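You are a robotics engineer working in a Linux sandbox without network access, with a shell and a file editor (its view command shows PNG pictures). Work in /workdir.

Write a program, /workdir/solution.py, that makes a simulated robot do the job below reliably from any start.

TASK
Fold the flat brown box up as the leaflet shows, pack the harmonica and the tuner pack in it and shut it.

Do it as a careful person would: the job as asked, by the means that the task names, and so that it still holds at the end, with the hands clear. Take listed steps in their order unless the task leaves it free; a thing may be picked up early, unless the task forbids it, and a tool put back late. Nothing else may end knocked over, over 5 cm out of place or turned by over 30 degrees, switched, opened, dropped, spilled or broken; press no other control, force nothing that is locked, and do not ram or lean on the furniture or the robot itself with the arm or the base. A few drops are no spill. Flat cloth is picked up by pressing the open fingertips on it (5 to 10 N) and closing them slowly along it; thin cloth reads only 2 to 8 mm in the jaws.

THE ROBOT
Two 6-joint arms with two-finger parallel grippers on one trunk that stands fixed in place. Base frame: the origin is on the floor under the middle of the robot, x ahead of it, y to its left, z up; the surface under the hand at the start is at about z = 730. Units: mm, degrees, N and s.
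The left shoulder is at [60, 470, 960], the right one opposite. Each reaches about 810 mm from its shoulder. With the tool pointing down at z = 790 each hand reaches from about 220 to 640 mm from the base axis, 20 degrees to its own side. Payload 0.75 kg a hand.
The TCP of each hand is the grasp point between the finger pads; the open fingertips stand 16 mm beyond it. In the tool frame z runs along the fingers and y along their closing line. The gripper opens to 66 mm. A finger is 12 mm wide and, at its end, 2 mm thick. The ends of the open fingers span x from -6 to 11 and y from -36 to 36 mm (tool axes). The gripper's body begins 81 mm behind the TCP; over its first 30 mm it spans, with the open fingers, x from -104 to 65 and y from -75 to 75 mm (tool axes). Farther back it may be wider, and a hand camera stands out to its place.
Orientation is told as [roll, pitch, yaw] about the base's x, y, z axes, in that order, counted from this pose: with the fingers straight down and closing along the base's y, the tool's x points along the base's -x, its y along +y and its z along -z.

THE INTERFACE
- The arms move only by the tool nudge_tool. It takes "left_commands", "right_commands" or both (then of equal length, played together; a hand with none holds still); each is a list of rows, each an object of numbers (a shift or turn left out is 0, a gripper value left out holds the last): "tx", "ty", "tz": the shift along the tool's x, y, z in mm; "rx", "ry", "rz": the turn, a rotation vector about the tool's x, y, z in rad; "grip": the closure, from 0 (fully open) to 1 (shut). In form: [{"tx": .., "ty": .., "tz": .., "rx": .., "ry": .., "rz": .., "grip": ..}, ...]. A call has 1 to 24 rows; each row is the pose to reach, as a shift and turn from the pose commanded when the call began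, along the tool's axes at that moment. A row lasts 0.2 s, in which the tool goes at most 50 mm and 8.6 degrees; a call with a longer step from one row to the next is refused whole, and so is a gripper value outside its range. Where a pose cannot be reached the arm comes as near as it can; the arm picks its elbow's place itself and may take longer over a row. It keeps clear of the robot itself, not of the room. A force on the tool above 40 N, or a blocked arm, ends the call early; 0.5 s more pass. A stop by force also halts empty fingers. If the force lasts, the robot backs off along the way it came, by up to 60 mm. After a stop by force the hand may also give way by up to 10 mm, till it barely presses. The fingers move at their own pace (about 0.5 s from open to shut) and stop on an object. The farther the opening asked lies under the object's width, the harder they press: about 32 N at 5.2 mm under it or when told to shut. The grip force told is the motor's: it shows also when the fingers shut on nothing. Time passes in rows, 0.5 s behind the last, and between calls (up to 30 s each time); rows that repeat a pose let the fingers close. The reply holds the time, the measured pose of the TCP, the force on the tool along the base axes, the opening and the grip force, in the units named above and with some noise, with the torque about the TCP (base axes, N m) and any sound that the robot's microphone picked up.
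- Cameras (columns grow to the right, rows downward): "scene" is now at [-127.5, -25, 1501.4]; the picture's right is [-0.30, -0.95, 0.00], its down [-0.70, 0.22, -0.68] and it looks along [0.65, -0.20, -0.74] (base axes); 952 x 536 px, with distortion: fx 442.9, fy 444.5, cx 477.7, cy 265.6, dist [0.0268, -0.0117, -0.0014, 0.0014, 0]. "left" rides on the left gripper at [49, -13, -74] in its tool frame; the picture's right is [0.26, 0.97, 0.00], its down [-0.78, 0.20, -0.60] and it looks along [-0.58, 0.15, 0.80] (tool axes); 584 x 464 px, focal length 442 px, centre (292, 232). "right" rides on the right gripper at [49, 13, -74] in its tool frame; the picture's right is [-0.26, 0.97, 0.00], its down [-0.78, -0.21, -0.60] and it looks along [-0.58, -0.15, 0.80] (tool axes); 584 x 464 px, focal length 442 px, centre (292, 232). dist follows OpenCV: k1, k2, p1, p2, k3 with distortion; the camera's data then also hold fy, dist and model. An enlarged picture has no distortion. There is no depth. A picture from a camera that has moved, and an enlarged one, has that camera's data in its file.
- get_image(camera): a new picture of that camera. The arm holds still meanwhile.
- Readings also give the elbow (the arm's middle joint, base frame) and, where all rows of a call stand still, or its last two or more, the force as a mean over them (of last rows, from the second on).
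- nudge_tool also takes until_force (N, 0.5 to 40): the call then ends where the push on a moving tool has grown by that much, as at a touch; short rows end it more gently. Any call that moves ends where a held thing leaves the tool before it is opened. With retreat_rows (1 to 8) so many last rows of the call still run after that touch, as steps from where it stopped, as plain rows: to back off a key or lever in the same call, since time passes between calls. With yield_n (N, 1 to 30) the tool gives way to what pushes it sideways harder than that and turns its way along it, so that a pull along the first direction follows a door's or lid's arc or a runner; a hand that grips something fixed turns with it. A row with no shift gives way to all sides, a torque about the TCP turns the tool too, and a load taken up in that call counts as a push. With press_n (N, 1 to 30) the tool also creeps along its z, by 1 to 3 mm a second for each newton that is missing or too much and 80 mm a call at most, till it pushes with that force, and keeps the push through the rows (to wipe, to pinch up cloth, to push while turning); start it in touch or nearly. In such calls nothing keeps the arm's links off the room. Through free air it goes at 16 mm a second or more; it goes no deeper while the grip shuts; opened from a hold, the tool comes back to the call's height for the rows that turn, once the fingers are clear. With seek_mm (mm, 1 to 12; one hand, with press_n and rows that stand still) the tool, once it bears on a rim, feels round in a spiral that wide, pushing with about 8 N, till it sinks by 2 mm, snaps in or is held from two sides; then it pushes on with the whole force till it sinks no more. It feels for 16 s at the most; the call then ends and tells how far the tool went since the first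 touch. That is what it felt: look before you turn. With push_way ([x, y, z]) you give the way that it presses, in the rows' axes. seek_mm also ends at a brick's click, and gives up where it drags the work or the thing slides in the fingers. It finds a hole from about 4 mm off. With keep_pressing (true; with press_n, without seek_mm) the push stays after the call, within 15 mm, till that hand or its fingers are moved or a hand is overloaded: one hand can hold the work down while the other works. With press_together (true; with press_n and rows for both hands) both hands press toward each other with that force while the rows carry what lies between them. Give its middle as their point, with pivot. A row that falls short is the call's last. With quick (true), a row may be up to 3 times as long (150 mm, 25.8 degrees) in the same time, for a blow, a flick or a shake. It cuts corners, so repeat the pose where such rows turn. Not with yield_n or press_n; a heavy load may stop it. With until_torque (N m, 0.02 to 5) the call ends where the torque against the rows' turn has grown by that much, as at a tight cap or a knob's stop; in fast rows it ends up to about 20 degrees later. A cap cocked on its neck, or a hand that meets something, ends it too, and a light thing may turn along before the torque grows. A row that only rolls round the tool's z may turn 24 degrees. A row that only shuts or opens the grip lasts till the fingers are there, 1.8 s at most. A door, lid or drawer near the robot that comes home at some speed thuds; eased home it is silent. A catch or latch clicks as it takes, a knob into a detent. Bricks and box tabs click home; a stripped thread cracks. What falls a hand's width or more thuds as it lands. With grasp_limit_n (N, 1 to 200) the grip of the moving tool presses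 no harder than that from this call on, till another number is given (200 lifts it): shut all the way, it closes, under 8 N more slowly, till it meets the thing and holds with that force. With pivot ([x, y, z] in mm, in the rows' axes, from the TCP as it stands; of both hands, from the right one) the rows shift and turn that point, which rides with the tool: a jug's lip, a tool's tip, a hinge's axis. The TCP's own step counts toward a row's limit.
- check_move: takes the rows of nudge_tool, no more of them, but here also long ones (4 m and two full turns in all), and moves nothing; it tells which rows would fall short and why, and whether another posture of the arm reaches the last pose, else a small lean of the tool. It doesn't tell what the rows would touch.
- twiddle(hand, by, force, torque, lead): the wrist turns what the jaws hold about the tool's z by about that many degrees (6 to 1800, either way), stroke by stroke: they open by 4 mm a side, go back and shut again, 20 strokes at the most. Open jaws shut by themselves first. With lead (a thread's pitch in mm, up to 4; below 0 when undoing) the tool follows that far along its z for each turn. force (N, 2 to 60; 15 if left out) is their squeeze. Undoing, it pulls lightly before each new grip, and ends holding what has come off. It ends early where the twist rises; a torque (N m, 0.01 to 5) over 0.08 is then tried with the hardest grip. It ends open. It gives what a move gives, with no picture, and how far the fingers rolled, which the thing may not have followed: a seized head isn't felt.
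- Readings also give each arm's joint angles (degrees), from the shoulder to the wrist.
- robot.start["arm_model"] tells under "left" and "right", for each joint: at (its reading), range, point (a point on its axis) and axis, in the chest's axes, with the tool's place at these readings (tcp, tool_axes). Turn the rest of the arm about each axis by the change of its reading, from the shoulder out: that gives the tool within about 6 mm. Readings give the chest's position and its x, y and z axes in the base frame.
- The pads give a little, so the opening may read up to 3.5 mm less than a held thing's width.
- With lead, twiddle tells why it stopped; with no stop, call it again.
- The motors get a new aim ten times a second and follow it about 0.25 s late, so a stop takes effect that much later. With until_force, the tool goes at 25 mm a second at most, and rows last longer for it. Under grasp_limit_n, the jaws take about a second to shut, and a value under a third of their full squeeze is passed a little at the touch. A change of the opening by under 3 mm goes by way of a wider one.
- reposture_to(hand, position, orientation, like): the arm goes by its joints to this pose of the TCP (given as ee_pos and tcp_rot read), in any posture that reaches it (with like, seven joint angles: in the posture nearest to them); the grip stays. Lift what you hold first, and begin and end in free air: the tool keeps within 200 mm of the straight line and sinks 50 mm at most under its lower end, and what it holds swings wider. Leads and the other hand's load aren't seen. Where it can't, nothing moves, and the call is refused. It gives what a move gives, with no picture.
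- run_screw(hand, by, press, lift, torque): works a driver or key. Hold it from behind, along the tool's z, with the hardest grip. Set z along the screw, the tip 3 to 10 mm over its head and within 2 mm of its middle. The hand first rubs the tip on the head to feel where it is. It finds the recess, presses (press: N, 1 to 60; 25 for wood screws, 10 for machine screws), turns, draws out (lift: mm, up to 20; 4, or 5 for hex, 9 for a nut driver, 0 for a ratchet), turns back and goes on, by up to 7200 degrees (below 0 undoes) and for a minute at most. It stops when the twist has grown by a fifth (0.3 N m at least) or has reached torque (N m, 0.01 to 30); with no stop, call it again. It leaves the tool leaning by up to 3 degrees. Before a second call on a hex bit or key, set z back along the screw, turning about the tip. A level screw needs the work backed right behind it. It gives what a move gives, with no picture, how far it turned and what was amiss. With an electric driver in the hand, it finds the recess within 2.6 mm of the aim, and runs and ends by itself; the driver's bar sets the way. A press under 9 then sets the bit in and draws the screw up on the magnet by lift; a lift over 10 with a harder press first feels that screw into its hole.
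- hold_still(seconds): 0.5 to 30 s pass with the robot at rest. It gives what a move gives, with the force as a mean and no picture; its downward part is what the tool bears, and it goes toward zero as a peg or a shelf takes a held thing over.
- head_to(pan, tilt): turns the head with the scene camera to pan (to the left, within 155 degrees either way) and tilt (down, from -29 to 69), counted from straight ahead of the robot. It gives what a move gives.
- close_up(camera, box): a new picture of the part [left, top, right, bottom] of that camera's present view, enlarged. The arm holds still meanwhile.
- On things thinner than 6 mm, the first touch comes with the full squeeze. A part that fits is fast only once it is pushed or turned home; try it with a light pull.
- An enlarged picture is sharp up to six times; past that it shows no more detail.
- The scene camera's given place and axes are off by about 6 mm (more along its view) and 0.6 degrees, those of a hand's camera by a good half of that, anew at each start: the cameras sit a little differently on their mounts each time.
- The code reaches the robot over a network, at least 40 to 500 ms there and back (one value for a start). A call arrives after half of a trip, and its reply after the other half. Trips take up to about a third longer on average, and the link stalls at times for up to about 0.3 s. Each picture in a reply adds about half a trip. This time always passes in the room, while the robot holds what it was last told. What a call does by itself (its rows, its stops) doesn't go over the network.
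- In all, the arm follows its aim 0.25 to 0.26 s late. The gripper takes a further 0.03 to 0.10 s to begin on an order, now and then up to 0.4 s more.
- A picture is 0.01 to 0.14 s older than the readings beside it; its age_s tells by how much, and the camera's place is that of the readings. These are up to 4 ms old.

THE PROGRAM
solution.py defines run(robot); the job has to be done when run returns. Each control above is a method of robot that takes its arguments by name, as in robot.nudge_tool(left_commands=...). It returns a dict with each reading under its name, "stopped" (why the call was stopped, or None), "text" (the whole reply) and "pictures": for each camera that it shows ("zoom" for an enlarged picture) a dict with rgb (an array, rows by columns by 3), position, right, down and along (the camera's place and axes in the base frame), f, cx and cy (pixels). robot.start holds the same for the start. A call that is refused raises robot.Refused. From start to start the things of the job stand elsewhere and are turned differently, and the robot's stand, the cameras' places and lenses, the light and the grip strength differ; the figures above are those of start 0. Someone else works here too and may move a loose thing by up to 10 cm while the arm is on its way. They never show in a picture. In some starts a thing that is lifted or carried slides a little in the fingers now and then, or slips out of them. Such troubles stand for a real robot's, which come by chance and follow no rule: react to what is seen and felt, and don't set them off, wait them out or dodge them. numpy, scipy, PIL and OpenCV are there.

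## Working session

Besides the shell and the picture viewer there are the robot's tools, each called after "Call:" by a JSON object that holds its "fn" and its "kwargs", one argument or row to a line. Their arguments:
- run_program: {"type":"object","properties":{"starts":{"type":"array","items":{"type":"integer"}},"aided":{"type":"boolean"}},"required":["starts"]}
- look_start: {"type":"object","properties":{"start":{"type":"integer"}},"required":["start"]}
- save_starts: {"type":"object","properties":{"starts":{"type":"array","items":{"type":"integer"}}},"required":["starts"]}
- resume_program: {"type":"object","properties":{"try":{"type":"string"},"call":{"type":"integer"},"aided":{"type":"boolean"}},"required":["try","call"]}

Start 0 reads:
t: 0.0
left_ee_pos: [282.3, 61.2, 1073.8]
left_tcp_rot: [0.8, 0.4, -0.3]
left_ft_force: [0.1, -0.5, -0.5]
left_ft_torque: [-0.02, -0.02, -0.02]
left_finger_gap: 66.0
left_grasp_force: 0.0
left_joint angles: [61.5, 23.7, 0.0, 54.3, 0.0, 103.0, 61.1]
left_elbow: [144.1, 316.2, 1210.9]
right_ee_pos: [366.8, -198.4, 1003.8]
right_tcp_rot: [-0.6, 0.6, 0.2]
right_ft_force: [-0.6, -1.0, -0.1]
right_ft_torque: [0.02, -0.02, -0.01]
right_finger_gap: 66.0
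right_grasp_force: 0.0
right_joint angles: [41.5, 11.0, 0.0, 86.6, 0.0, 83.3, 41.3]
right_elbow: [146.0, -393.1, 1243.0]
chest position: [0.1, -0.1, 960.0]
chest axes: [[1.0, -0.0004, 0.0], [0.0004, 1.0, 0.0], [0.0, 0.0, 1.0]]
head pan, tilt: [-17.5, 47.3]
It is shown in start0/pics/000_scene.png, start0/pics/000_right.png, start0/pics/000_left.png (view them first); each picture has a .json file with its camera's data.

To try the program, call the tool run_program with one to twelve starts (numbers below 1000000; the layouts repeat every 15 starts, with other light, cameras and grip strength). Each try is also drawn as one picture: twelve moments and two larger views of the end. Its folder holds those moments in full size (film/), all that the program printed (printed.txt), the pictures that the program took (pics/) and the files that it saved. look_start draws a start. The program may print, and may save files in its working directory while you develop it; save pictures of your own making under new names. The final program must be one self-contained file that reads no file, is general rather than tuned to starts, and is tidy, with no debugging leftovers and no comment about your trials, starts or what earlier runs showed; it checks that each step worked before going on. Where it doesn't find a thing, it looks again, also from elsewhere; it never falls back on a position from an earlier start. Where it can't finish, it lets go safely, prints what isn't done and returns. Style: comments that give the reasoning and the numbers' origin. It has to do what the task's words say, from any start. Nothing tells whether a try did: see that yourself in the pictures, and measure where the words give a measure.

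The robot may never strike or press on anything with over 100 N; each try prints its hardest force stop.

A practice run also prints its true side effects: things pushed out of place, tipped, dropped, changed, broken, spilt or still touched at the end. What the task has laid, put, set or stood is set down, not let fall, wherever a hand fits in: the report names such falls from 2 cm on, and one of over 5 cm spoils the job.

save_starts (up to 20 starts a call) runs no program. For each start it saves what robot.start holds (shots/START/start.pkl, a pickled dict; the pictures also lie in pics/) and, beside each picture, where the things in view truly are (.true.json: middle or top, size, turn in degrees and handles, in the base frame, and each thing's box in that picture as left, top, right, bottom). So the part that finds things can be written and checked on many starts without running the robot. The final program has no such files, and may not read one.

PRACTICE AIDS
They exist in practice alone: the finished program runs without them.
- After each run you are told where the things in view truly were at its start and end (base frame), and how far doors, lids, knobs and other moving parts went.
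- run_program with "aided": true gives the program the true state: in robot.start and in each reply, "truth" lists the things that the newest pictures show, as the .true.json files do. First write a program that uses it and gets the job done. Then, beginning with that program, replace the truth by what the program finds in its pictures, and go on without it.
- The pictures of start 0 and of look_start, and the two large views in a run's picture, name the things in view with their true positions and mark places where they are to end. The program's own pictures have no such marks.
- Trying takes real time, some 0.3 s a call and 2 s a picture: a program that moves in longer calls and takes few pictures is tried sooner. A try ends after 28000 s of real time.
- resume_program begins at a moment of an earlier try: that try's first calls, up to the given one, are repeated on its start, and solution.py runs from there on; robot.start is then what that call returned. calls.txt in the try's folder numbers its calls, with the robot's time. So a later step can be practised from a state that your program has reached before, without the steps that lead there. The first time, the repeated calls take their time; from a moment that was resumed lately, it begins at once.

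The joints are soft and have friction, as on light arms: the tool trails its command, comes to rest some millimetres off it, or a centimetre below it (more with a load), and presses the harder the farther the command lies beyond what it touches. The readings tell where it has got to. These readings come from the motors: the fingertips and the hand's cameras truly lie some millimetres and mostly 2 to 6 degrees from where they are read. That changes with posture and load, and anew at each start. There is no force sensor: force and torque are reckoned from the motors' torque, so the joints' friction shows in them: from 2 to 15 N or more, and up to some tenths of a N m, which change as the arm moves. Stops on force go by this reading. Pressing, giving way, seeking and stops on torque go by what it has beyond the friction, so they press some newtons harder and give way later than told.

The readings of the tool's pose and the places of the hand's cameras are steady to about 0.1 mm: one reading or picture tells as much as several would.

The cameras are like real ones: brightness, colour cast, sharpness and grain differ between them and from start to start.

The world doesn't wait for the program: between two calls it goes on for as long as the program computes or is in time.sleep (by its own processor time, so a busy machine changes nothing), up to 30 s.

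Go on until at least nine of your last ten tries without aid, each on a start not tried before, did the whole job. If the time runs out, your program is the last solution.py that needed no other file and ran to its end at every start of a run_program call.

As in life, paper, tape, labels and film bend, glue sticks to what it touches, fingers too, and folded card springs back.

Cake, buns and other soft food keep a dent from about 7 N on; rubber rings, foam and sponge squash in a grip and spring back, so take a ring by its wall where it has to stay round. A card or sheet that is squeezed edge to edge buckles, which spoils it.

```bash
cd /workdir; ls -laR . | head -50; cat start0/pics/*.json; nproc; free -g; python3 -V
```

```text
.:
total 16
drwxr-xr-x  4 agent agent 4096 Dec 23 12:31 .
drwxr-xr-x 22 root  root  4096 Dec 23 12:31 ..
drwxr-xr-x  2 agent agent 4096 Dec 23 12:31 pics
drwxr-xr-x  3 agent agent 4096 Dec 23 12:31 start0

./pics:
total 8
drwxr-xr-x 2 agent agent 4096 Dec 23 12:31 .
drwxr-xr-x 4 agent agent 4096 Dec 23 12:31 ..

./start0:
total 12
drwxr-xr-x 3 agent agent 4096 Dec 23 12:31 .
drwxr-xr-x 4 agent agent 4096 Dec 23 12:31 ..
drwxr-xr-x 2 agent agent 4096 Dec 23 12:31 pics

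./start0/pics:
total 1408
drwxr-xr-x 2 agent agent   4096 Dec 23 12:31 .
drwxr-xr-x 3 agent agent   4096 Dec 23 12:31 ..
-rw-r--r-- 1 agent agent    194 Jan  1  1970 000_left.json
-rw-r--r-- 1 agent agent 386859 Jan  1  1970 000_left.png
-rw-r--r-- 1 agent agent    198 Jan  1  1970 000_right.json
-rw-r--r-- 1 agent agent 311131 Jan  1  1970 000_right.png
-rw-r--r-- 1 agent agent    277 Jan  1  1970 000_scene.json
-rw-r--r-- 1 agent agent 717680 Jan  1  1970 000_scene.png
{"position": [234.2, 47.9, 1148.7], "right": [-0.2503, 0.968, 0.0151], "down": [0.7807, 0.1925, 0.5945], "along": [0.5726, 0.1606, -0.8039], "f": 441.9, "cx": 292.0, "cy": 232.0, "age_s": 0.032}{"position": [319.2, -185.2, 1077.8], "right": [0.2532, 0.9673, -0.0123], "down": [0.7819, -0.1971, 0.5914], "along": [0.5698, -0.1594, -0.8063], "f": 441.9, "cx": 292.0, "cy": 232.0, "age_s": 0.03}{"position": [-127.5, -25.0, 1501.4], "right": [-0.3003, -0.9539, 0.0], "down": [-0.7014, 0.2208, -0.6777], "along": [0.6465, -0.2035, -0.7353], "f": 442.9, "cx": 477.7, "cy": 265.6, "fy": 444.5, "dist": [0.0268, -0.0117, -0.0014, 0.0014, 0], "model": "radial", "age_s": 0.039}2
               total        used        free      shared  buff/cache   available
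Mem:               3           0           3           0           0           3
Swap:              0           0           0
Python 3.13.15
```

View /workdir/start0/pics/000_scene.png

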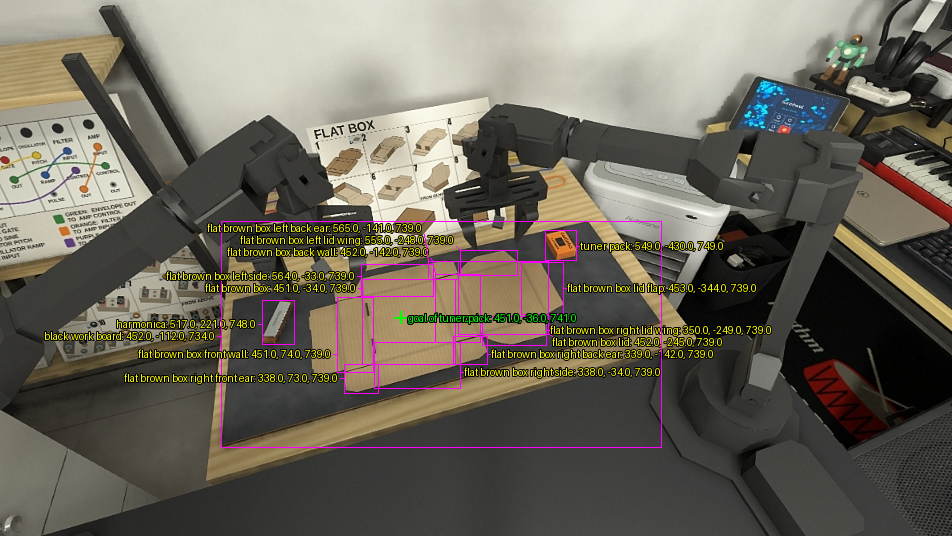

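View /workdir/start0/pics/000_right.png

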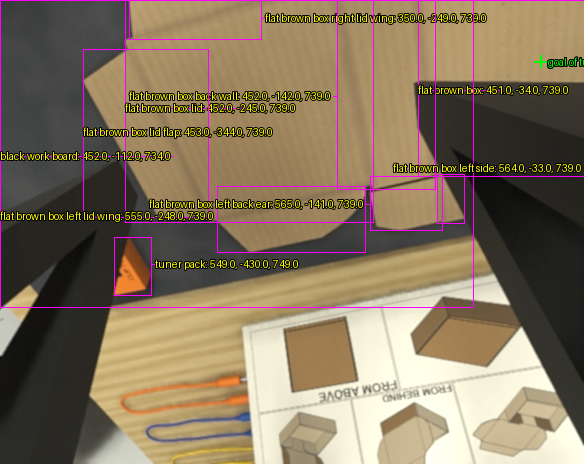

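View /workdir/start0/pics/000_left.png

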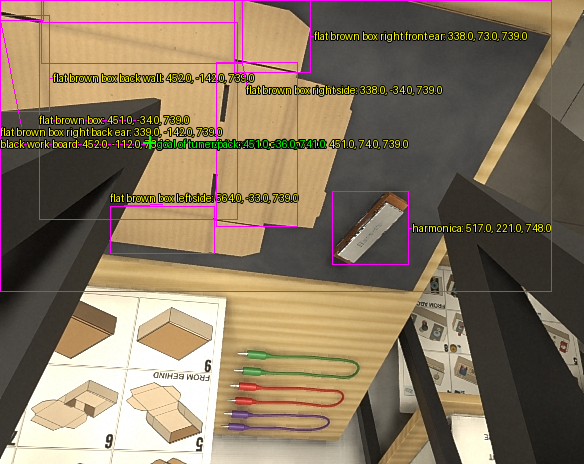

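Call:
{"fn": "save_starts", "kwargs": {
  "starts": [0,1,2,3,4,5,6,7,8,9,10,11,12,13,14]
}}

```text
shots/0: start.pkl, pics/000_scene.true.json, pics/000_right.true.json, pics/000_left.true.json
shots/1: start.pkl, pics/000_scene.true.json, pics/000_right.true.json, pics/000_left.true.json
shots/2: start.pkl, pics/000_scene.true.json, pics/000_right.true.json, pics/000_left.true.json
shots/3: start.pkl, pics/000_scene.true.json, pics/000_right.true.json, pics/000_left.true.json
shots/4: start.pkl, pics/000_scene.true.json, pics/000_right.true.json, pics/000_left.true.json
shots/5: start.pkl, pics/000_scene.true.json, pics/000_right.true.json, pics/000_left.true.json
shots/6: start.pkl, pics/000_scene.true.json, pics/000_right.true.json, pics/000_left.true.json
shots/7: start.pkl, pics/000_scene.true.json, pics/000_right.true.json, pics/000_left.true.json
shots/8: start.pkl, pics/000_scene.true.json, pics/000_right.true.json, pics/000_left.true.json
shots/9: start.pkl, pics/000_scene.true.json, pics/000_right.true.json, pics/000_left.true.json
shots/10: start.pkl, pics/000_scene.true.json, pics/000_right.true.json, pics/000_left.true.json
shots/11: start.pkl, pics/000_scene.true.json, pics/000_right.true.json, pics/000_left.true.json
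shots/12: start.pkl, pics/000_scene.true.json, pics/000_right.true.json, pics/000_left.true.json
shots/13: start.pkl, pics/000_scene.true.json, pics/000_right.true.json, pics/000_left.true.json
shots/14: start.pkl, pics/000_scene.true.json, pics/000_right.true.json, pics/000_left.true.json
```

```bash
cd /workdir; ls -R shots | head -40; cat shots/0/pics/*scene.true.json
```

```text
shots:
0
1
10
11
12
13
14
2
3
4
5
6
7
8
9

shots/0:
pics
start.pkl

shots/0/pics:
000_left.json
000_left.png
000_left.true.json
000_right.json
000_right.png
000_right.true.json
000_scene.json
000_scene.png
000_scene.true.json

shots/1:
pics
start.pkl

shots/1/pics:
000_left.json
000_left.png
000_left.true.json
{"time_s": 0.0, "things": [{"name": "flat brown box", "centre": [451.0, -34.0, 739.0], "size": [173.0, 163.0, 3.0], "yaw": -180.0, "tilt": 0, "foot_top_z": [738.0, 741.0], "box": [362, 279, 455, 364]}, {"name": "harmonica", "centre": [517.0, 221.0, 748.0], "size": [102.0, 27.0, 20.0], "yaw": 159.0, "tilt": 0, "foot_top_z": [738.0, 758.0], "box": [262, 300, 294, 344]}, {"name": "flat brown box inside", "top": [451.0, -36.0, 741.0], "size": [146.0, 126.0], "yaw": -180.0}, {"name": "tuner pack", "centre": [549.0, -430.0, 749.0], "size": [70.0, 48.0, 22.0], "yaw": 180.0, "tilt": 0, "foot_top_z": [738.0, 760.0], "box": [545, 230, 576, 260]}, {"name": "flat brown box right lid wing", "centre": [350.0, -249.0, 739.0], "handles": [[333.0, -262.0, 739.0]], "moves": "turns", "axis": [0.0, 1.0, 0.0], "pivot": [370.0, -246.0, 739.0], "now": 0.0, "shut_open": [90.0, 0.0], "box": [482, 316, 546, 345]}, {"name": "flat brown box right back ear", "centre": [339.0, -142.0, 739.0], "handles": [[343.0, -165.0, 739.0]], "moves": "turns", "axis": [-1.0, 0.0, 0.0], "pivot": [338.0, -113.0, 739.0], "now": 0.0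, "shut_open": [90.0, 0.0], "box": [453, 336, 487, 364]}, {"name": "flat brown box lid", "centre": [452.0, -245.0, 739.0], "moves": "turns", "axis": [-1.0, 0.0, 0.0], "pivot": [452.0, -168.0, 739.0], "now": 0.0, "shut_open": [90.0, 0.0], "box": [458, 261, 548, 334]}, {"name": "flat brown box back wall", "centre": [452.0, -142.0, 739.0], "moves": "turns", "axis": [-1.0, 0.0, 0.0], "pivot": [452.0, -115.0, 739.0], "now": -0.0, "shut_open": [90.0, 0.0], "box": [435, 274, 480, 342]}, {"name": "black work board", "centre": [452.0, -112.0, 734.0], "size": [860.0, 330.0, 8.0], "yaw": -90.0, "tilt": 0, "foot_top_z": [730.0, 738.0], "box": [221, 221, 661, 447]}, {"name": "flat brown box right side", "centre": [338.0, -34.0, 739.0], "moves": "turns", "axis": [0.0, 1.0, 0.0], "pivot": [365.0, -34.0, 739.0], "now": -0.0, "shut_open": [90.0, 0.0], "box": [374, 342, 460, 388]}, {"name": "flat brown box lid flap", "centre": [453.0, -344.0, 739.0], "handles": [[453.0, -358.0, 739.0]], "moves": "turns", "axis": [-1.0, 0.0, 0.0], "pivot": [453.0, -321.0, 739.0], "now": 0.0, "shut_open": [90.0, 0.0], "box": [521, 262, 563, 314]}, {"name": "flat brown box left lid wing", "centre": [555.0, -248.0, 739.0], "handles": [[571.0, -260.0, 739.0]], "moves": "turns", "axis": [0.0, -1.0, 0.0], "pivot": [534.0, -245.0, 739.0], "now": 0.0, "shut_open": [90.0, 0.0], "box": [460, 250, 517, 275]}, {"name": "flat brown box left back ear", "centre": [565.0, -141.0, 739.0], "handles": [[554.0, -164.0, 739.0]], "moves": "turns", "axis": [-1.0, 0.0, 0.0], "pivot": [565.0, -112.0, 739.0], "now": 0.0, "shut_open": [90.0, 0.0], "box": [428, 261, 458, 279]}, {"name": "flat brown box right front ear", "centre": [338.0, 73.0, 739.0], "handles": [[342.0, 96.0, 739.0]], "moves": "turns", "axis": [1.0, 0.0, 0.0], "pivot":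 [337.0, 44.0, 739.0], "now": -0.0, "shut_open": [90.0, 0.0], "box": [344, 364, 378, 393]}, {"name": "flat brown box left side", "centre": [564.0, -33.0, 739.0], "moves": "turns", "axis": [0.0, -1.0, 0.0], "pivot": [538.0, -34.0, 739.0], "now": -0.0, "shut_open": [90.0, 0.0], "box": [361, 264, 433, 296]}, {"name": "flat brown box front wall", "centre": [451.0, 74.0, 739.0], "moves": "turns", "axis": [1.0, 0.0, 0.0], "pivot": [451.0, 48.0, 739.0], "now": -0.0, "shut_open": [90.0, 0.0], "box": [337, 297, 373, 372]}]}
```

```bash
cd /workdir; cat > /tmp/t.py <<'E'
import json,pickle,glob
for s in range(15):
    print('---',s)
    th={}
    for c in ('scene','left','right'):
        for t in json.load(open(f'shots/{s}/pics/000_{c}.true.json'))['things']: th[t['name']]=t
    for n,t in th.items():
        if 'moves' in t and s>0: continue
        print(n,{k:v for k,v in t.items() if k not in('name','box','tilt')})
    d=pickle.load(open(f'shots/{s}/start.pkl','rb'))
    print(d['left_ee_pos'],d['right_ee_pos'],d['pictures']['scene']['position'], [v for k,v in d.items() if 'head' in k])
d=pickle.load(open(f'shots/0/start.pkl','rb'))
for k,v in d.items():
    if k!='pictures': print(k,v)
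print({k:v for k,v in d['pictures']['scene'].items() if k!='rgb'})
E
python3 /tmp/t.py
```

```text
--- 0
flat brown box {'centre': [451.0, -34.0, 739.0], 'size': [173.0, 163.0, 3.0], 'yaw': -180.0, 'foot_top_z': [738.0, 741.0]}
harmonica {'centre': [517.0, 221.0, 748.0], 'size': [102.0, 27.0, 20.0], 'yaw': 159.0, 'foot_top_z': [738.0, 758.0]}
flat brown box inside {'top': [451.0, -36.0, 741.0], 'size': [146.0, 126.0], 'yaw': -180.0}
tuner pack {'centre': [549.0, -430.0, 749.0], 'size': [70.0, 48.0, 22.0], 'yaw': 180.0, 'foot_top_z': [738.0, 760.0]}
flat brown box right lid wing {'centre': [350.0, -249.0, 739.0], 'handles': [[333.0, -262.0, 739.0]], 'moves': 'turns', 'axis': [0.0, 1.0, 0.0], 'pivot': [370.0, -246.0, 739.0], 'now': 0.0, 'shut_open': [90.0, 0.0]}
flat brown box right back ear {'centre': [339.0, -142.0, 739.0], 'handles': [[343.0, -165.0, 739.0]], 'moves': 'turns', 'axis': [-1.0, 0.0, 0.0], 'pivot': [338.0, -113.0, 739.0], 'now': 0.0, 'shut_open': [90.0, 0.0]}
flat brown box lid {'centre': [452.0, -245.0, 739.0], 'moves': 'turns', 'axis': [-1.0, 0.0, 0.0], 'pivot': [452.0, -168.0, 739.0], 'now': 0.0, 'shut_open': [90.0, 0.0]}
flat brown box back wall {'centre': [452.0, -142.0, 739.0], 'moves': 'turns', 'axis': [-1.0, 0.0, 0.0], 'pivot': [452.0, -115.0, 739.0], 'now': -0.0, 'shut_open': [90.0, 0.0]}
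black work board {'centre': [452.0, -112.0, 734.0], 'size': [860.0, 330.0, 8.0], 'yaw': -90.0, 'foot_top_z': [730.0, 738.0]}
flat brown box right side {'centre': [338.0, -34.0, 739.0], 'moves': 'turns', 'axis': [0.0, 1.0, 0.0], 'pivot': [365.0, -34.0, 739.0], 'now': -0.0, 'shut_open': [90.0, 0.0]}
flat brown box lid flap {'centre': [453.0, -344.0, 739.0], 'handles': [[453.0, -358.0, 739.0]], 'moves': 'turns', 'axis': [-1.0, 0.0, 0.0], 'pivot': [453.0, -321.0, 739.0], 'now': 0.0, 'shut_open': [90.0, 0.0]}
flat brown box left lid wing {'centre': [555.0, -248.0, 739.0], 'handles': [[571.0, -260.0, 739.0]], 'moves': 'turns', 'axis': [0.0, -1.0, 0.0], 'pivot': [534.0, -245.0, 739.0], 'now': 0.0, 'shut_open': [90.0, 0.0]}
flat brown box left back ear {'centre': [565.0, -141.0, 739.0], 'handles': [[554.0, -164.0, 739.0]], 'moves': 'turns', 'axis': [-1.0, 0.0, 0.0], 'pivot': [565.0, -112.0, 739.0], 'now': 0.0, 'shut_open': [90.0, 0.0]}
flat brown box right front ear {'centre': [338.0, 73.0, 739.0], 'handles': [[342.0, 96.0, 739.0]], 'moves': 'turns', 'axis': [1.0, 0.0, 0.0], 'pivot': [337.0, 44.0, 739.0], 'now': -0.0, 'shut_open': [90.0, 0.0]}
flat brown box left side {'centre': [564.0, -33.0, 739.0], 'moves': 'turns', 'axis': [0.0, -1.0, 0.0], 'pivot': [538.0, -34.0, 739.0], 'now': -0.0, 'shut_open': [90.0, 0.0]}
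flat brown box front wall {'centre': [451.0, 74.0, 739.0], 'moves': 'turns', 'axis': [1.0, 0.0, 0.0], 'pivot': [451.0, 48.0, 739.0], 'now': -0.0, 'shut_open': [90.0, 0.0]}
[282.3, 61.2, 1073.8] [366.8, -198.4, 1003.8] [-127.5  -25.  1501.4] [[-17.5, 47.3]]
--- 1
flat brown box {'centre': [475.0, -1.0, 739.0], 'size': [173.0, 163.0, 3.0], 'yaw': 179.0, 'foot_top_z': [738.0, 741.0]}
harmonica {'centre': [468.0, 290.0, 748.0], 'size': [102.0, 27.0, 20.0], 'yaw': -136.0, 'foot_top_z': [738.0, 758.0]}
flat brown box inside {'top': [475.0, -3.0, 741.0], 'size': [146.0, 126.0], 'yaw': 179.0}
tuner pack {'centre': [394.0, -478.0, 749.0], 'size': [70.0, 48.0, 22.0], 'yaw': 5.0, 'foot_top_z': [738.0, 760.0]}
black work board {'centre': [474.0, -79.0, 734.0], 'size': [860.0, 330.0, 8.0], 'yaw': -91.0, 'foot_top_z': [730.0, 738.0]}
[343.9, 75.5, 975.8] [316.1, -157.2, 1059.3] [-133.3  -13.2 1489.7] [[-10.2, 55.7]]
--- 2
flat brown box {'centre': [373.0, 66.0, 739.0], 'size': [173.0, 163.0, 3.0], 'yaw': 180.0, 'foot_top_z': [738.0, 741.0]}
harmonica {'centre': [333.0, 319.0, 748.0], 'size': [102.0, 27.0, 20.0], 'yaw': 131.0, 'foot_top_z': [738.0, 758.0]}
flat brown box inside {'top': [373.0, 64.0, 741.0], 'size': [146.0, 126.0], 'yaw': 180.0}
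tuner pack {'centre': [411.0, -335.0, 749.0], 'size': [70.0, 48.0, 22.0], 'yaw': -72.0, 'foot_top_z': [738.0, 760.0]}
black work board {'centre': [373.0, -12.0, 734.0], 'size': [860.0, 330.0, 8.0], 'yaw': -90.0, 'foot_top_z': [730.0, 738.0]}
[262.9, 120.1, 1070.4] [279.0, -73.0, 1071.1] [-145.9    4.4 1475.6] [[4.1, 66.8]]
--- 3
flat brown box {'centre': [456.0, 15.0, 739.0], 'size': [173.0, 163.0, 3.0], 'yaw': -179.0, 'foot_top_z': [738.0, 741.0]}
harmonica {'centre': [406.0, 301.0, 748.0], 'size': [102.0, 27.0, 20.0], 'yaw': 162.0, 'foot_top_z': [738.0, 758.0]}
flat brown box inside {'top': [456.0, 13.0, 741.0], 'size': [146.0, 126.0], 'yaw': -179.0}
tuner pack {'centre': [517.0, -376.0, 749.0], 'size': [70.0, 48.0, 22.0], 'yaw': -168.0, 'foot_top_z': [738.0, 760.0]}
black work board {'centre': [457.0, -63.0, 734.0], 'size': [860.0, 330.0, 8.0], 'yaw': -89.0, 'foot_top_z': [730.0, 738.0]}
[321.2, 147.7, 1057.0] [322.9, -142.8, 1060.8] [-142.4  -12.9 1481.1] [[-11.3, 62.9]]
--- 4
flat brown box {'centre': [430.0, 57.0, 739.0], 'size': [173.0, 163.0, 3.0], 'yaw': 179.0, 'foot_top_z': [738.0, 741.0]}
harmonica {'centre': [332.0, 355.0, 748.0], 'size': [102.0, 27.0, 20.0], 'yaw': 129.0, 'foot_top_z': [738.0, 758.0]}
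flat brown box inside {'top': [430.0, 55.0, 741.0], 'size': [146.0, 126.0], 'yaw': 179.0}
tuner pack {'centre': [339.0, -334.0, 749.0], 'size': [70.0, 48.0, 22.0], 'yaw': 82.0, 'foot_top_z': [738.0, 760.0]}
black work board {'centre': [428.0, -21.0, 734.0], 'size': [860.0, 330.0, 8.0], 'yaw': -91.0, 'foot_top_z': [730.0, 738.0]}
[388.8, 232.3, 1016.5] [328.7, -128.5, 1056.8] [-138.9  -10.8 1483.9] [[-9.1, 60.5]]
--- 5
flat brown box {'centre': [336.0, -36.0, 739.0], 'size': [173.0, 163.0, 3.0], 'yaw': -179.0, 'foot_top_z': [738.0, 741.0]}
harmonica {'centre': [275.0, 256.0, 748.0], 'size': [102.0, 27.0, 20.0], 'yaw': 76.0, 'foot_top_z': [738.0, 758.0]}
flat brown box inside {'top': [336.0, -37.0, 741.0], 'size': [146.0, 126.0], 'yaw': -179.0}
tuner pack {'centre': [362.0, -480.0, 749.0], 'size': [70.0, 48.0, 22.0], 'yaw': 94.0, 'foot_top_z': [738.0, 760.0]}
black work board {'centre': [338.0, -113.0, 734.0], 'size': [860.0, 330.0, 8.0], 'yaw': -89.0, 'foot_top_z': [730.0, 738.0]}
[344.6, 72.3, 971.8] [388.3, -327.8, 1049.5] [-144.6    4.5 1478.2] [[4.1, 65.5]]
--- 6
flat brown box {'centre': [475.0, -57.0, 739.0], 'size': [173.0, 163.0, 3.0], 'yaw': 180.0, 'foot_top_z': [738.0, 741.0]}
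harmonica {'centre': [421.0, 228.0, 748.0], 'size': [102.0, 27.0, 20.0], 'yaw': -125.0, 'foot_top_z': [738.0, 758.0]}
flat brown box inside {'top': [475.0, -58.0, 741.0], 'size': [146.0, 126.0], 'yaw': 180.0}
tuner pack {'centre': [396.0, -458.0, 749.0], 'size': [70.0, 48.0, 22.0], 'yaw': -154.0, 'foot_top_z': [738.0, 760.0]}
black work board {'centre': [474.0, -134.0, 734.0], 'size': [860.0, 330.0, 8.0], 'yaw': -90.0, 'foot_top_z': [730.0, 738.0]}
[349.3, 43.8, 1016.1] [357.5, -216.3, 1070.4] [-138.6   -7.2 1483.8] [[-6.1, 60.6]]
--- 7
flat brown box {'centre': [365.0, 115.0, 739.0], 'size': [173.0, 163.0, 3.0], 'yaw': 180.0, 'foot_top_z': [738.0, 741.0]}
harmonica {'centre': [447.0, 383.0, 748.0], 'size': [102.0, 27.0, 20.0], 'yaw': -59.0, 'foot_top_z': [738.0, 758.0]}
flat brown box inside {'top': [365.0, 114.0, 741.0], 'size': [146.0, 126.0], 'yaw': 180.0}
tuner pack {'centre': [439.0, -267.0, 749.0], 'size': [70.0, 48.0, 22.0], 'yaw': 132.0, 'foot_top_z': [738.0, 760.0]}
black work board {'centre': [364.0, 38.0, 734.0], 'size': [860.0, 330.0, 8.0], 'yaw': -90.0, 'foot_top_z': [730.0, 738.0]}
[396.0, 289.3, 1026.4] [351.0, -29.5, 1005.8] [-129.5  -12.2 1494.4] [[-9.0, 52.3]]
--- 8
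flat brown box {'centre': [339.0, -3.0, 739.0], 'size': [173.0, 163.0, 3.0], 'yaw': -179.0, 'foot_top_z': [738.0, 741.0]}
harmonica {'centre': [249.0, 332.0, 748.0], 'size': [102.0, 27.0, 20.0], 'yaw': 93.0, 'foot_top_z': [738.0, 758.0]}
flat brown box inside {'top': [339.0, -5.0, 741.0], 'size': [146.0, 126.0], 'yaw': -179.0}
tuner pack {'centre': [272.0, -417.0, 749.0], 'size': [70.0, 48.0, 22.0], 'yaw': -155.0, 'foot_top_z': [738.0, 760.0]}
black work board {'centre': [340.0, -81.0, 734.0], 'size': [860.0, 330.0, 8.0], 'yaw': -89.0, 'foot_top_z': [730.0, 738.0]}
[333.4, 115.4, 995.6] [308.4, -172.4, 1067.5] [-144.8  -21.  1480.8] [[-18.7, 63.1]]
--- 9
flat brown box {'centre': [445.0, 104.0, 739.0], 'size': [173.0, 163.0, 3.0], 'yaw': -180.0, 'foot_top_z': [738.0, 741.0]}
harmonica {'centre': [436.0, 441.0, 748.0], 'size': [102.0, 27.0, 20.0], 'yaw': -140.0, 'foot_top_z': [738.0, 758.0]}
flat brown box inside {'top': [445.0, 102.0, 741.0], 'size': [146.0, 126.0], 'yaw': -180.0}
tuner pack {'centre': [372.0, -299.0, 749.0], 'size': [70.0, 48.0, 22.0], 'yaw': 132.0, 'foot_top_z': [738.0, 760.0]}
black work board {'centre': [446.0, 26.0, 734.0], 'size': [860.0, 330.0, 8.0], 'yaw': -90.0, 'foot_top_z': [730.0, 738.0]}
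[431.2, 268.1, 1007.5] [344.1, -71.4, 968.7] [-1.2460e+02  1.0000e-01  1.4956e+03] [[0.0, 50.1]]
--- 10
flat brown box {'centre': [421.0, 91.0, 739.0], 'size': [173.0, 163.0, 3.0], 'yaw': -180.0, 'foot_top_z': [738.0, 741.0]}
harmonica {'centre': [455.0, 367.0, 748.0], 'size': [102.0, 27.0, 20.0], 'yaw': 4.0, 'foot_top_z': [738.0, 758.0]}
flat brown box inside {'top': [421.0, 89.0, 741.0], 'size': [146.0, 126.0], 'yaw': -180.0}
tuner pack {'centre': [430.0, -360.0, 749.0], 'size': [70.0, 48.0, 22.0], 'yaw': 117.0, 'foot_top_z': [738.0, 760.0]}
black work board {'centre': [421.0, 13.0, 734.0], 'size': [860.0, 330.0, 8.0], 'yaw': -90.0, 'foot_top_z': [730.0, 738.0]}
[318.8, 151.7, 1039.0] [328.9, -126.0, 1052.4] [-135.4  -19.5 1489.4] [[-15.3, 56.1]]
--- 11
flat brown box {'centre': [357.0, -40.0, 739.0], 'size': [173.0, 163.0, 3.0], 'yaw': 178.0, 'foot_top_z': [738.0, 741.0]}
harmonica {'centre': [293.0, 250.0, 748.0], 'size': [102.0, 27.0, 20.0], 'yaw': -42.0, 'foot_top_z': [738.0, 758.0]}
flat brown box inside {'top': [356.0, -42.0, 741.0], 'size': [146.0, 126.0], 'yaw': 178.0}
tuner pack {'centre': [395.0, -497.0, 749.0], 'size': [70.0, 48.0, 22.0], 'yaw': -176.0, 'foot_top_z': [738.0, 760.0]}
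black work board {'centre': [354.0, -118.0, 734.0], 'size': [860.0, 330.0, 8.0], 'yaw': -92.0, 'foot_top_z': [730.0, 738.0]}
[348.6, 47.6, 981.1] [339.4, -244.2, 1104.2] [-142.2  -20.2 1482.8] [[-17.4, 61.4]]
--- 12
flat brown box {'centre': [395.0, 1.0, 739.0], 'size': [173.0, 163.0, 3.0], 'yaw': 180.0, 'foot_top_z': [738.0, 741.0]}
harmonica {'centre': [347.0, 319.0, 748.0], 'size': [102.0, 27.0, 20.0], 'yaw': 97.0, 'foot_top_z': [738.0, 758.0]}
flat brown box inside {'top': [395.0, -1.0, 741.0], 'size': [146.0, 126.0], 'yaw': 180.0}
tuner pack {'centre': [315.0, -486.0, 749.0], 'size': [70.0, 48.0, 22.0], 'yaw': 62.0, 'foot_top_z': [738.0, 760.0]}
black work board {'centre': [395.0, -77.0, 734.0], 'size': [860.0, 330.0, 8.0], 'yaw': -90.0, 'foot_top_z': [730.0, 738.0]}
[335.4, 107.7, 1010.0] [359.0, -212.7, 1050.2] [-136.4  -27.  1490.5] [[-21.0, 55.0]]
--- 13
flat brown box {'centre': [499.0, 19.0, 739.0], 'size': [173.0, 163.0, 3.0], 'yaw': 180.0, 'foot_top_z': [738.0, 741.0]}
harmonica {'centre': [483.0, 355.0, 748.0], 'size': [102.0, 27.0, 20.0], 'yaw': 177.0, 'foot_top_z': [738.0, 758.0]}
flat brown box inside {'top': [499.0, 17.0, 741.0], 'size': [146.0, 126.0], 'yaw': 180.0}
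tuner pack {'centre': [536.0, -363.0, 749.0], 'size': [70.0, 48.0, 22.0], 'yaw': -121.0, 'foot_top_z': [738.0, 760.0]}
black work board {'centre': [498.0, -59.0, 734.0], 'size': [860.0, 330.0, 8.0], 'yaw': -90.0, 'foot_top_z': [730.0, 738.0]}
[314.2, 160.0, 1044.4] [274.3, -88.5, 1057.2] [-131.4  -10.6 1491.9] [[-8.0, 54.2]]
--- 14
flat brown box {'centre': [445.0, 100.0, 739.0], 'size': [173.0, 163.0, 3.0], 'yaw': -177.0, 'foot_top_z': [738.0, 741.0]}
harmonica {'centre': [425.0, 377.0, 748.0], 'size': [102.0, 27.0, 20.0], 'yaw': 32.0, 'foot_top_z': [738.0, 758.0]}
flat brown box inside {'top': [445.0, 98.0, 741.0], 'size': [146.0, 126.0], 'yaw': -177.0}
tuner pack {'centre': [406.0, -313.0, 749.0], 'size': [70.0, 48.0, 22.0], 'yaw': 85.0, 'foot_top_z': [738.0, 760.0]}
black work board {'centre': [449.0, 22.0, 734.0], 'size': [860.0, 330.0, 8.0], 'yaw': -87.0, 'foot_top_z': [730.0, 738.0]}
[356.8, 215.8, 979.0] [276.6, -81.1, 1043.5] [-131.6   23.9 1495.4] [[17.6, 51.7]]
stopped None
text t: 0.0
left_ee_pos: [282.3, 61.2, 1073.8]
left_tcp_rot: [0.8, 0.4, -0.3]
left_ft_force: [0.1, -0.5, -0.5]
left_ft_torque: [-0.02, -0.02, -0.02]
left_finger_gap: 66.0
left_grasp_force: 0.0
left_joint angles: [61.5, 23.7, 0.0, 54.3, 0.0, 103.0, 61.1]
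left_elbow: [144.1, 316.2, 1210.9]
right_ee_pos: [366.8, -198.4, 1003.8]
right_tcp_rot: [-0.6, 0.6, 0.2]
right_ft_force: [-0.6, -1.0, -0.1]
right_ft_torque: [0.02, -0.02, -0.01]
right_finger_gap: 66.0
right_grasp_force: 0.0
right_joint angles: [41.5, 11.0, 0.0, 86.6, 0.0, 83.3, 41.3]
right_elbow: [146.0, -393.1, 1243.0]
chest position: [0.1, -0.1, 960.0]
chest axes: [[1.0, -0.0004, 0.0], [0.0004, 1.0, 0.0], [0.0, 0.0, 1.0]]
head pan, tilt: [-17.5, 47.3]
t 0.0
left_ee_pos [282.3, 61.2, 1073.8]
left_tcp_rot [0.8, 0.4, -0.3]
left_ft_force [0.1, -0.5, -0.5]
left_ft_torque [-0.02, -0.02, -0.02]
left_finger_gap 66.0
left_grasp_force 0.0
left_joint angles [61.5, 23.7, 0.0, 54.3, 0.0, 103.0, 61.1]
left_elbow [144.1, 316.2, 1210.9]
right_ee_pos [366.8, -198.4, 1003.8]
right_tcp_rot [-0.6, 0.6, 0.2]
right_ft_force [-0.6, -1.0, -0.1]
right_ft_torque [0.02, -0.02, -0.01]
right_finger_gap 66.0
right_grasp_force 0.0
right_joint angles [41.5, 11.0, 0.0, 86.6, 0.0, 83.3, 41.3]
right_elbow [146.0, -393.1, 1243.0]
chest position [0.1, -0.1, 960.0]
chest axes [[1.0, -0.0004, 0.0], [0.0004, 1.0, 0.0], [0.0, 0.0, 1.0]]
head pan, tilt [-17.5, 47.3]
arm_model {'left': {'at': [61.47, 23.68, 0.0, 54.25, 0.03, 103.01, 61.12], 'range': [[-175.0, 175.0], [-104.0, 70.0], [0.0, 0.0], [2.0, 178.0], [-175.0, 175.0], [-105.0, 126.0], [-175.0, 175.0]], 'point': [[60.0, 470.0, -48.1], [60.0, 470.0, 0.0], [60.0, 470.0, 0.0], [143.6, 316.2, 250.8], [237.0, 144.4, 292.7], [283.7, 58.5, 313.6], [282.9, 60.0, 208.8]], 'axis': [[0.0, 0.0, -1.0], [0.8785, 0.4777, 0.0], [0.0, 0.0, 0.0], [0.8785, 0.4777, 0.0], [-0.4671, 0.8591, -0.2091], [0.8786, 0.4776, -0.0005], [0.0083, -0.0142, 0.9999]], 'slides': [False, False, False, False, False, False, False], 'tcp': [282.2, 61.3, 113.8], 'tool_axes': [[-1.0, 0.0053, 0.0075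], [0.0054, 0.9999, 0.0142], [-0.0075, 0.0142, -0.9999]]}, 'right': {'at': [41.54, 10.99, 0.0, 86.61, 0.0, 83.28, 41.31], 'range': [[-175.0, 175.0], [-104.0, 70.0], [0.0, 0.0], [2.0, 178.0], [-175.0, 175.0], [-105.0, 126.0], [-175.0, 175.0]], 'point': [[60.0, -470.0, -48.0], [60.0, -470.0, 0.0], [60.0, -470.0, 0.0], [146.6, -393.3, 283.1], [295.0, -261.9, 256.7], [369.1, -196.1, 243.5], [367.9, -197.2, 138.7]], 'axis': [[0.0, 0.0, 1.0], [-0.6631, 0.7485, 0.0], [0.0, 0.0, 0.0], [-0.6631, 0.7485, 0.0], [0.7419, 0.6573, -0.1323], [-0.6631, 0.7485, 0.0], [-0.0116, -0.0102, -0.9999]], 'slides': [False, False, False, False, False, False, False], 'tcp': [366.9, -198.2, 43.7], 'tool_axes': [[-0.9999, -0.0031, 0.0108], [-0.0032, 0.9999, -0.0102], [-0.0108, -0.0102, -0.9999]]}}
{'position': array([-127.5,  -25. , 1501.4]), 'right': array([-0.3003, -0.9539,  0.    ]), 'down': array([-0.7014,  0.2208, -0.6777]), 'along': array([ 0.6465, -0.2035, -0.7353]), 'f': 442.9, 'cx': 477.7, 'cy': 265.6, 'fy': 444.5, 'dist': array([ 0.0268, -0.0117, -0.0014,  0.0014,  0.    ]), 'model': 'radial', 'age_s': 0.039}
```

```bash
cd /workdir; python3 -c "
from PIL import Image
W=Image.new('RGB',(3*640,5*360))
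for s in range(15):
    W.paste(Image.open(f'shots/{s}/pics/000_scene.png').resize((640,360)),((s%3)*640,(s//3)*360))
W.save('pics/all.png')"
```

```text
(no output)
```

View /workdir/pics/all.png

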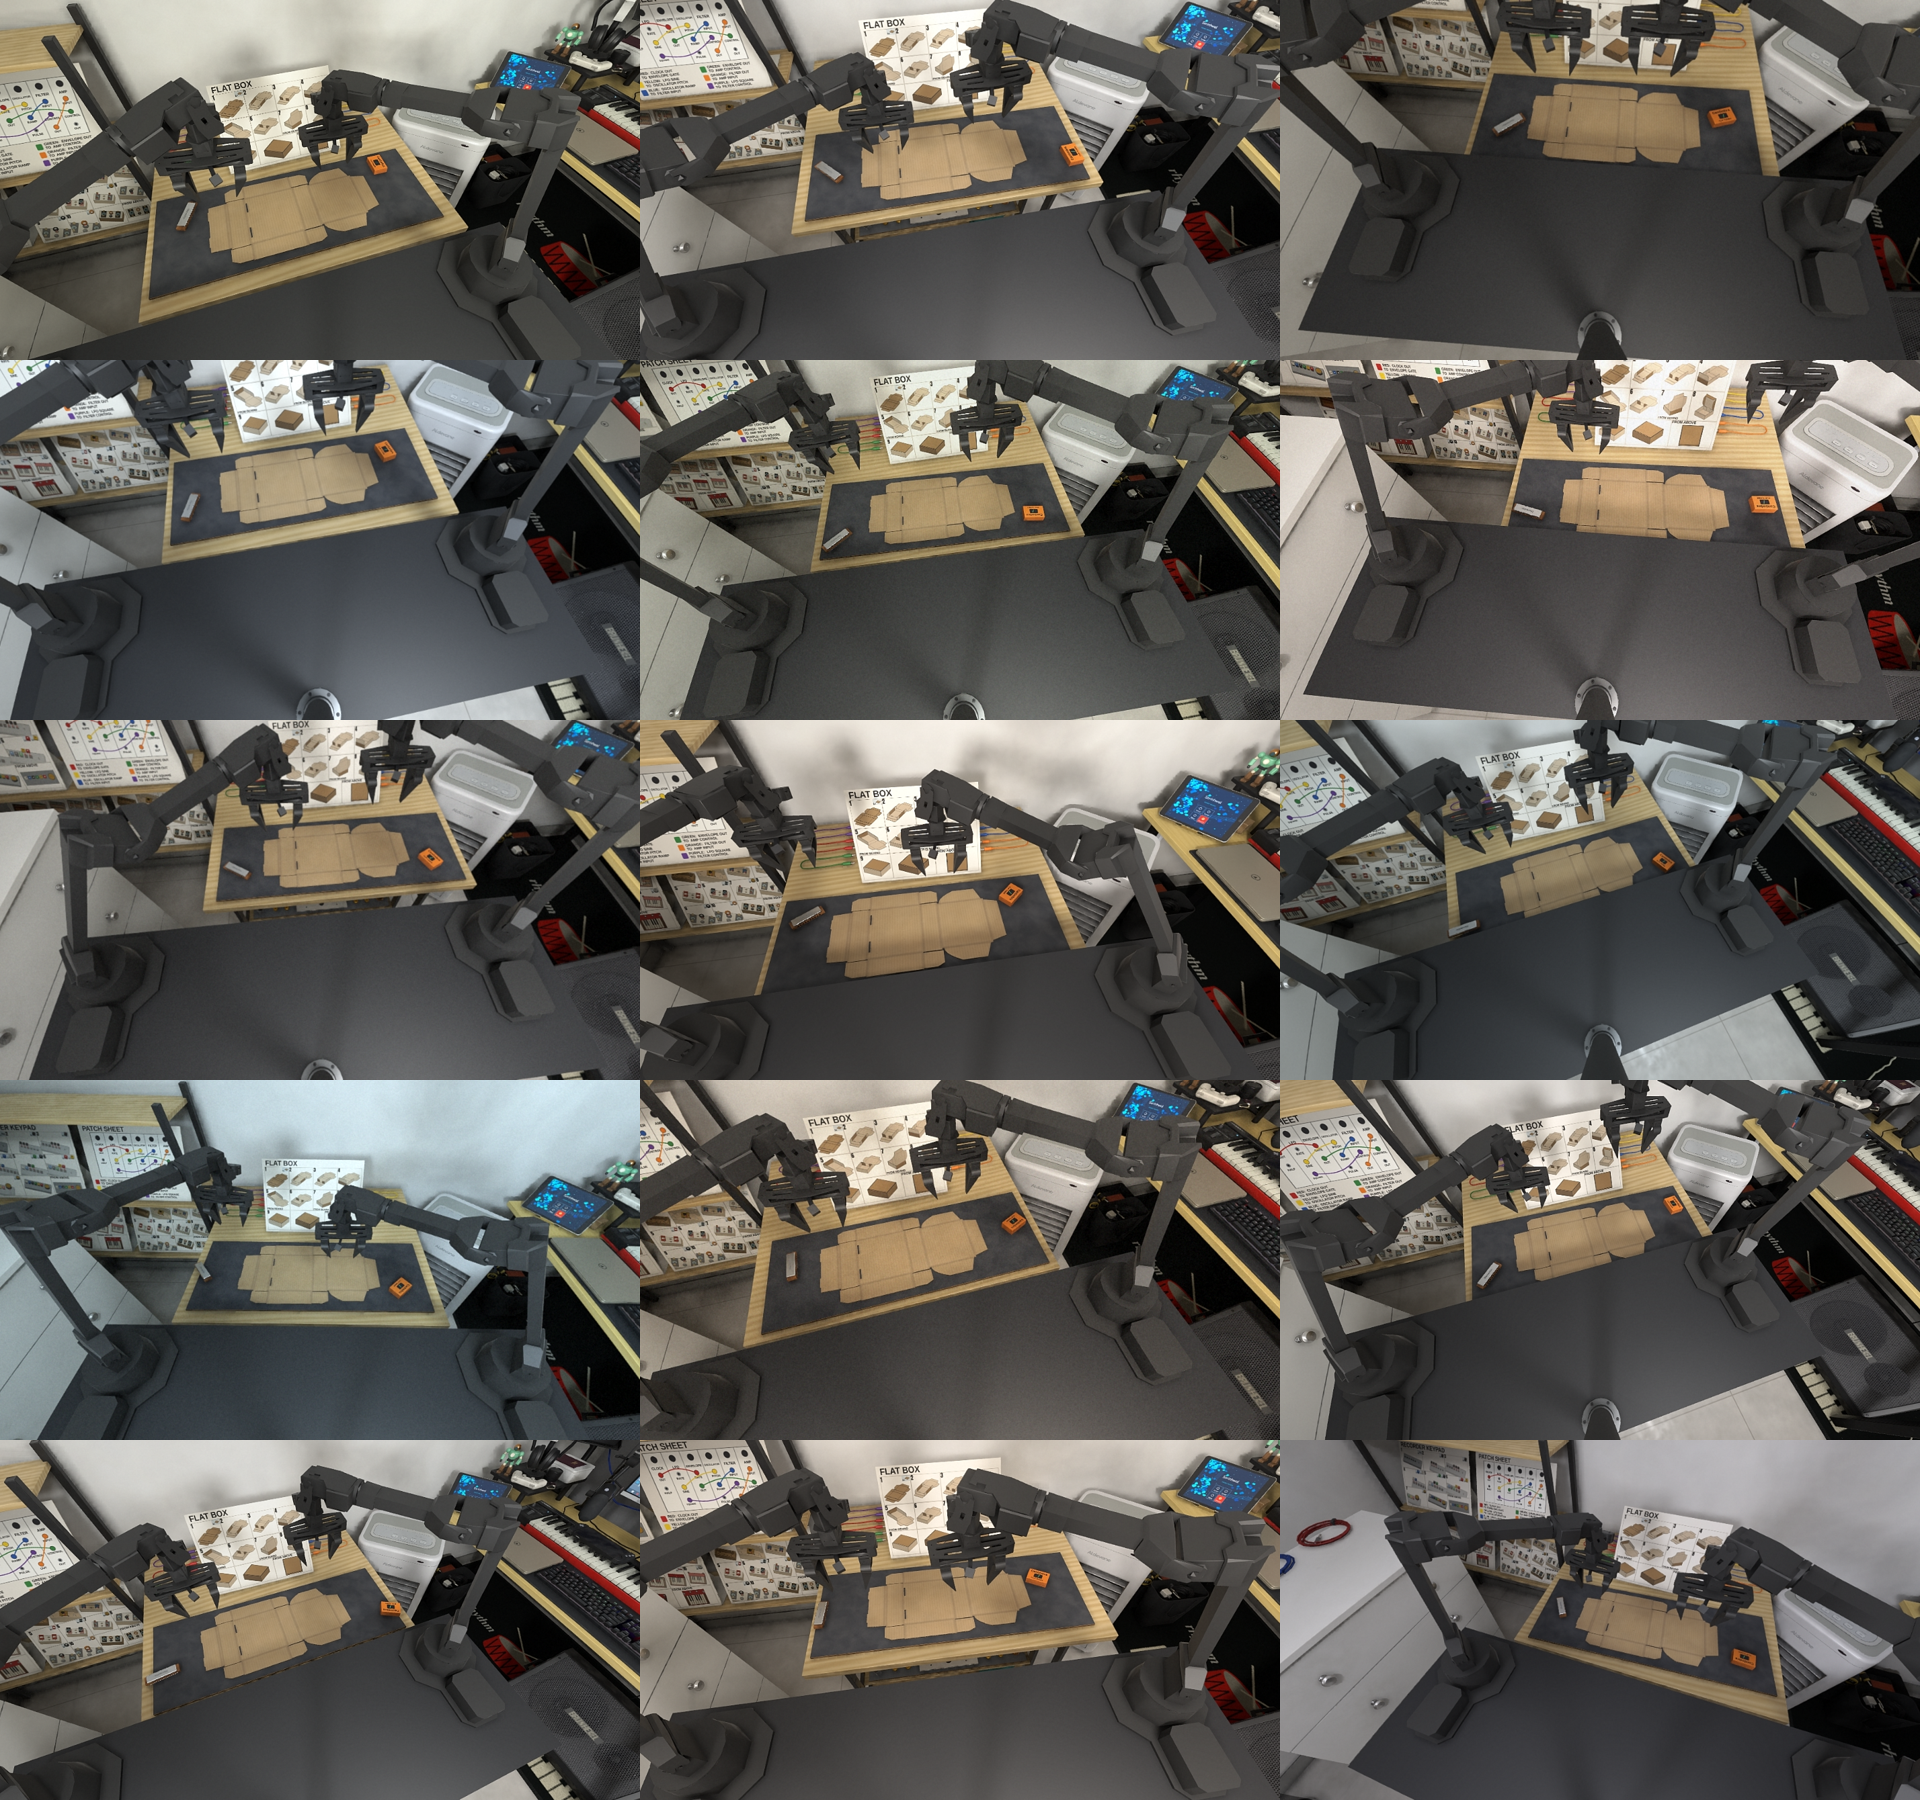

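```bash
cd /workdir; cat > solution.py <<'E'
import numpy as np, cv2
from scipy.spatial.transform import Rotation as Rot
def run(robot):
    s=robot.start
    r=robot.nudge_tool(left_commands=[dict(ty=30*i) for i in range(1,11)],right_commands=[dict(ty=-25*i) for i in range(1,11)])
    print(r['text']); print(r.keys(), r['pictures'].keys())
    r=robot.head_to(pan=-3,tilt=40)
    print(r['text'])
    p=r['pictures']['scene'] if 'scene' in r['pictures'] else robot.get_image(camera='scene')['pictures']['scene']
    def proj(X):
        d=np.array(X)-p['position']; z=d@p['along']
        return p['cx']+p['f']*(d@p['right'])/z, p['cy']+p['f']*(d@p['down'])/z
    u,v=proj([800,-100,800]); print(u,v)
    u=int(u);v=int(v)
    r=robot.close_up(camera='scene',box=[u-130,v-90,u+130,v+90]); print(r['text'])
    for du,dv in ((-100,-70),(0,-70),(-100,0),(0,0)):
        robot.close_up(camera='scene',box=[u+du-10,v+dv-5,u+du+110,v+dv+75])
    u,v=map(int,proj([450,-100,740]))
    robot.close_up(camera='scene',box=[u-150,v-85,u+150,v+85])
    robot.close_up(camera='scene',box=[u-150,v-75,u,v+75])
    robot.close_up(camera='scene',box=[u,v-75,u+150,v+75])
E
```

```text
(no output)
```

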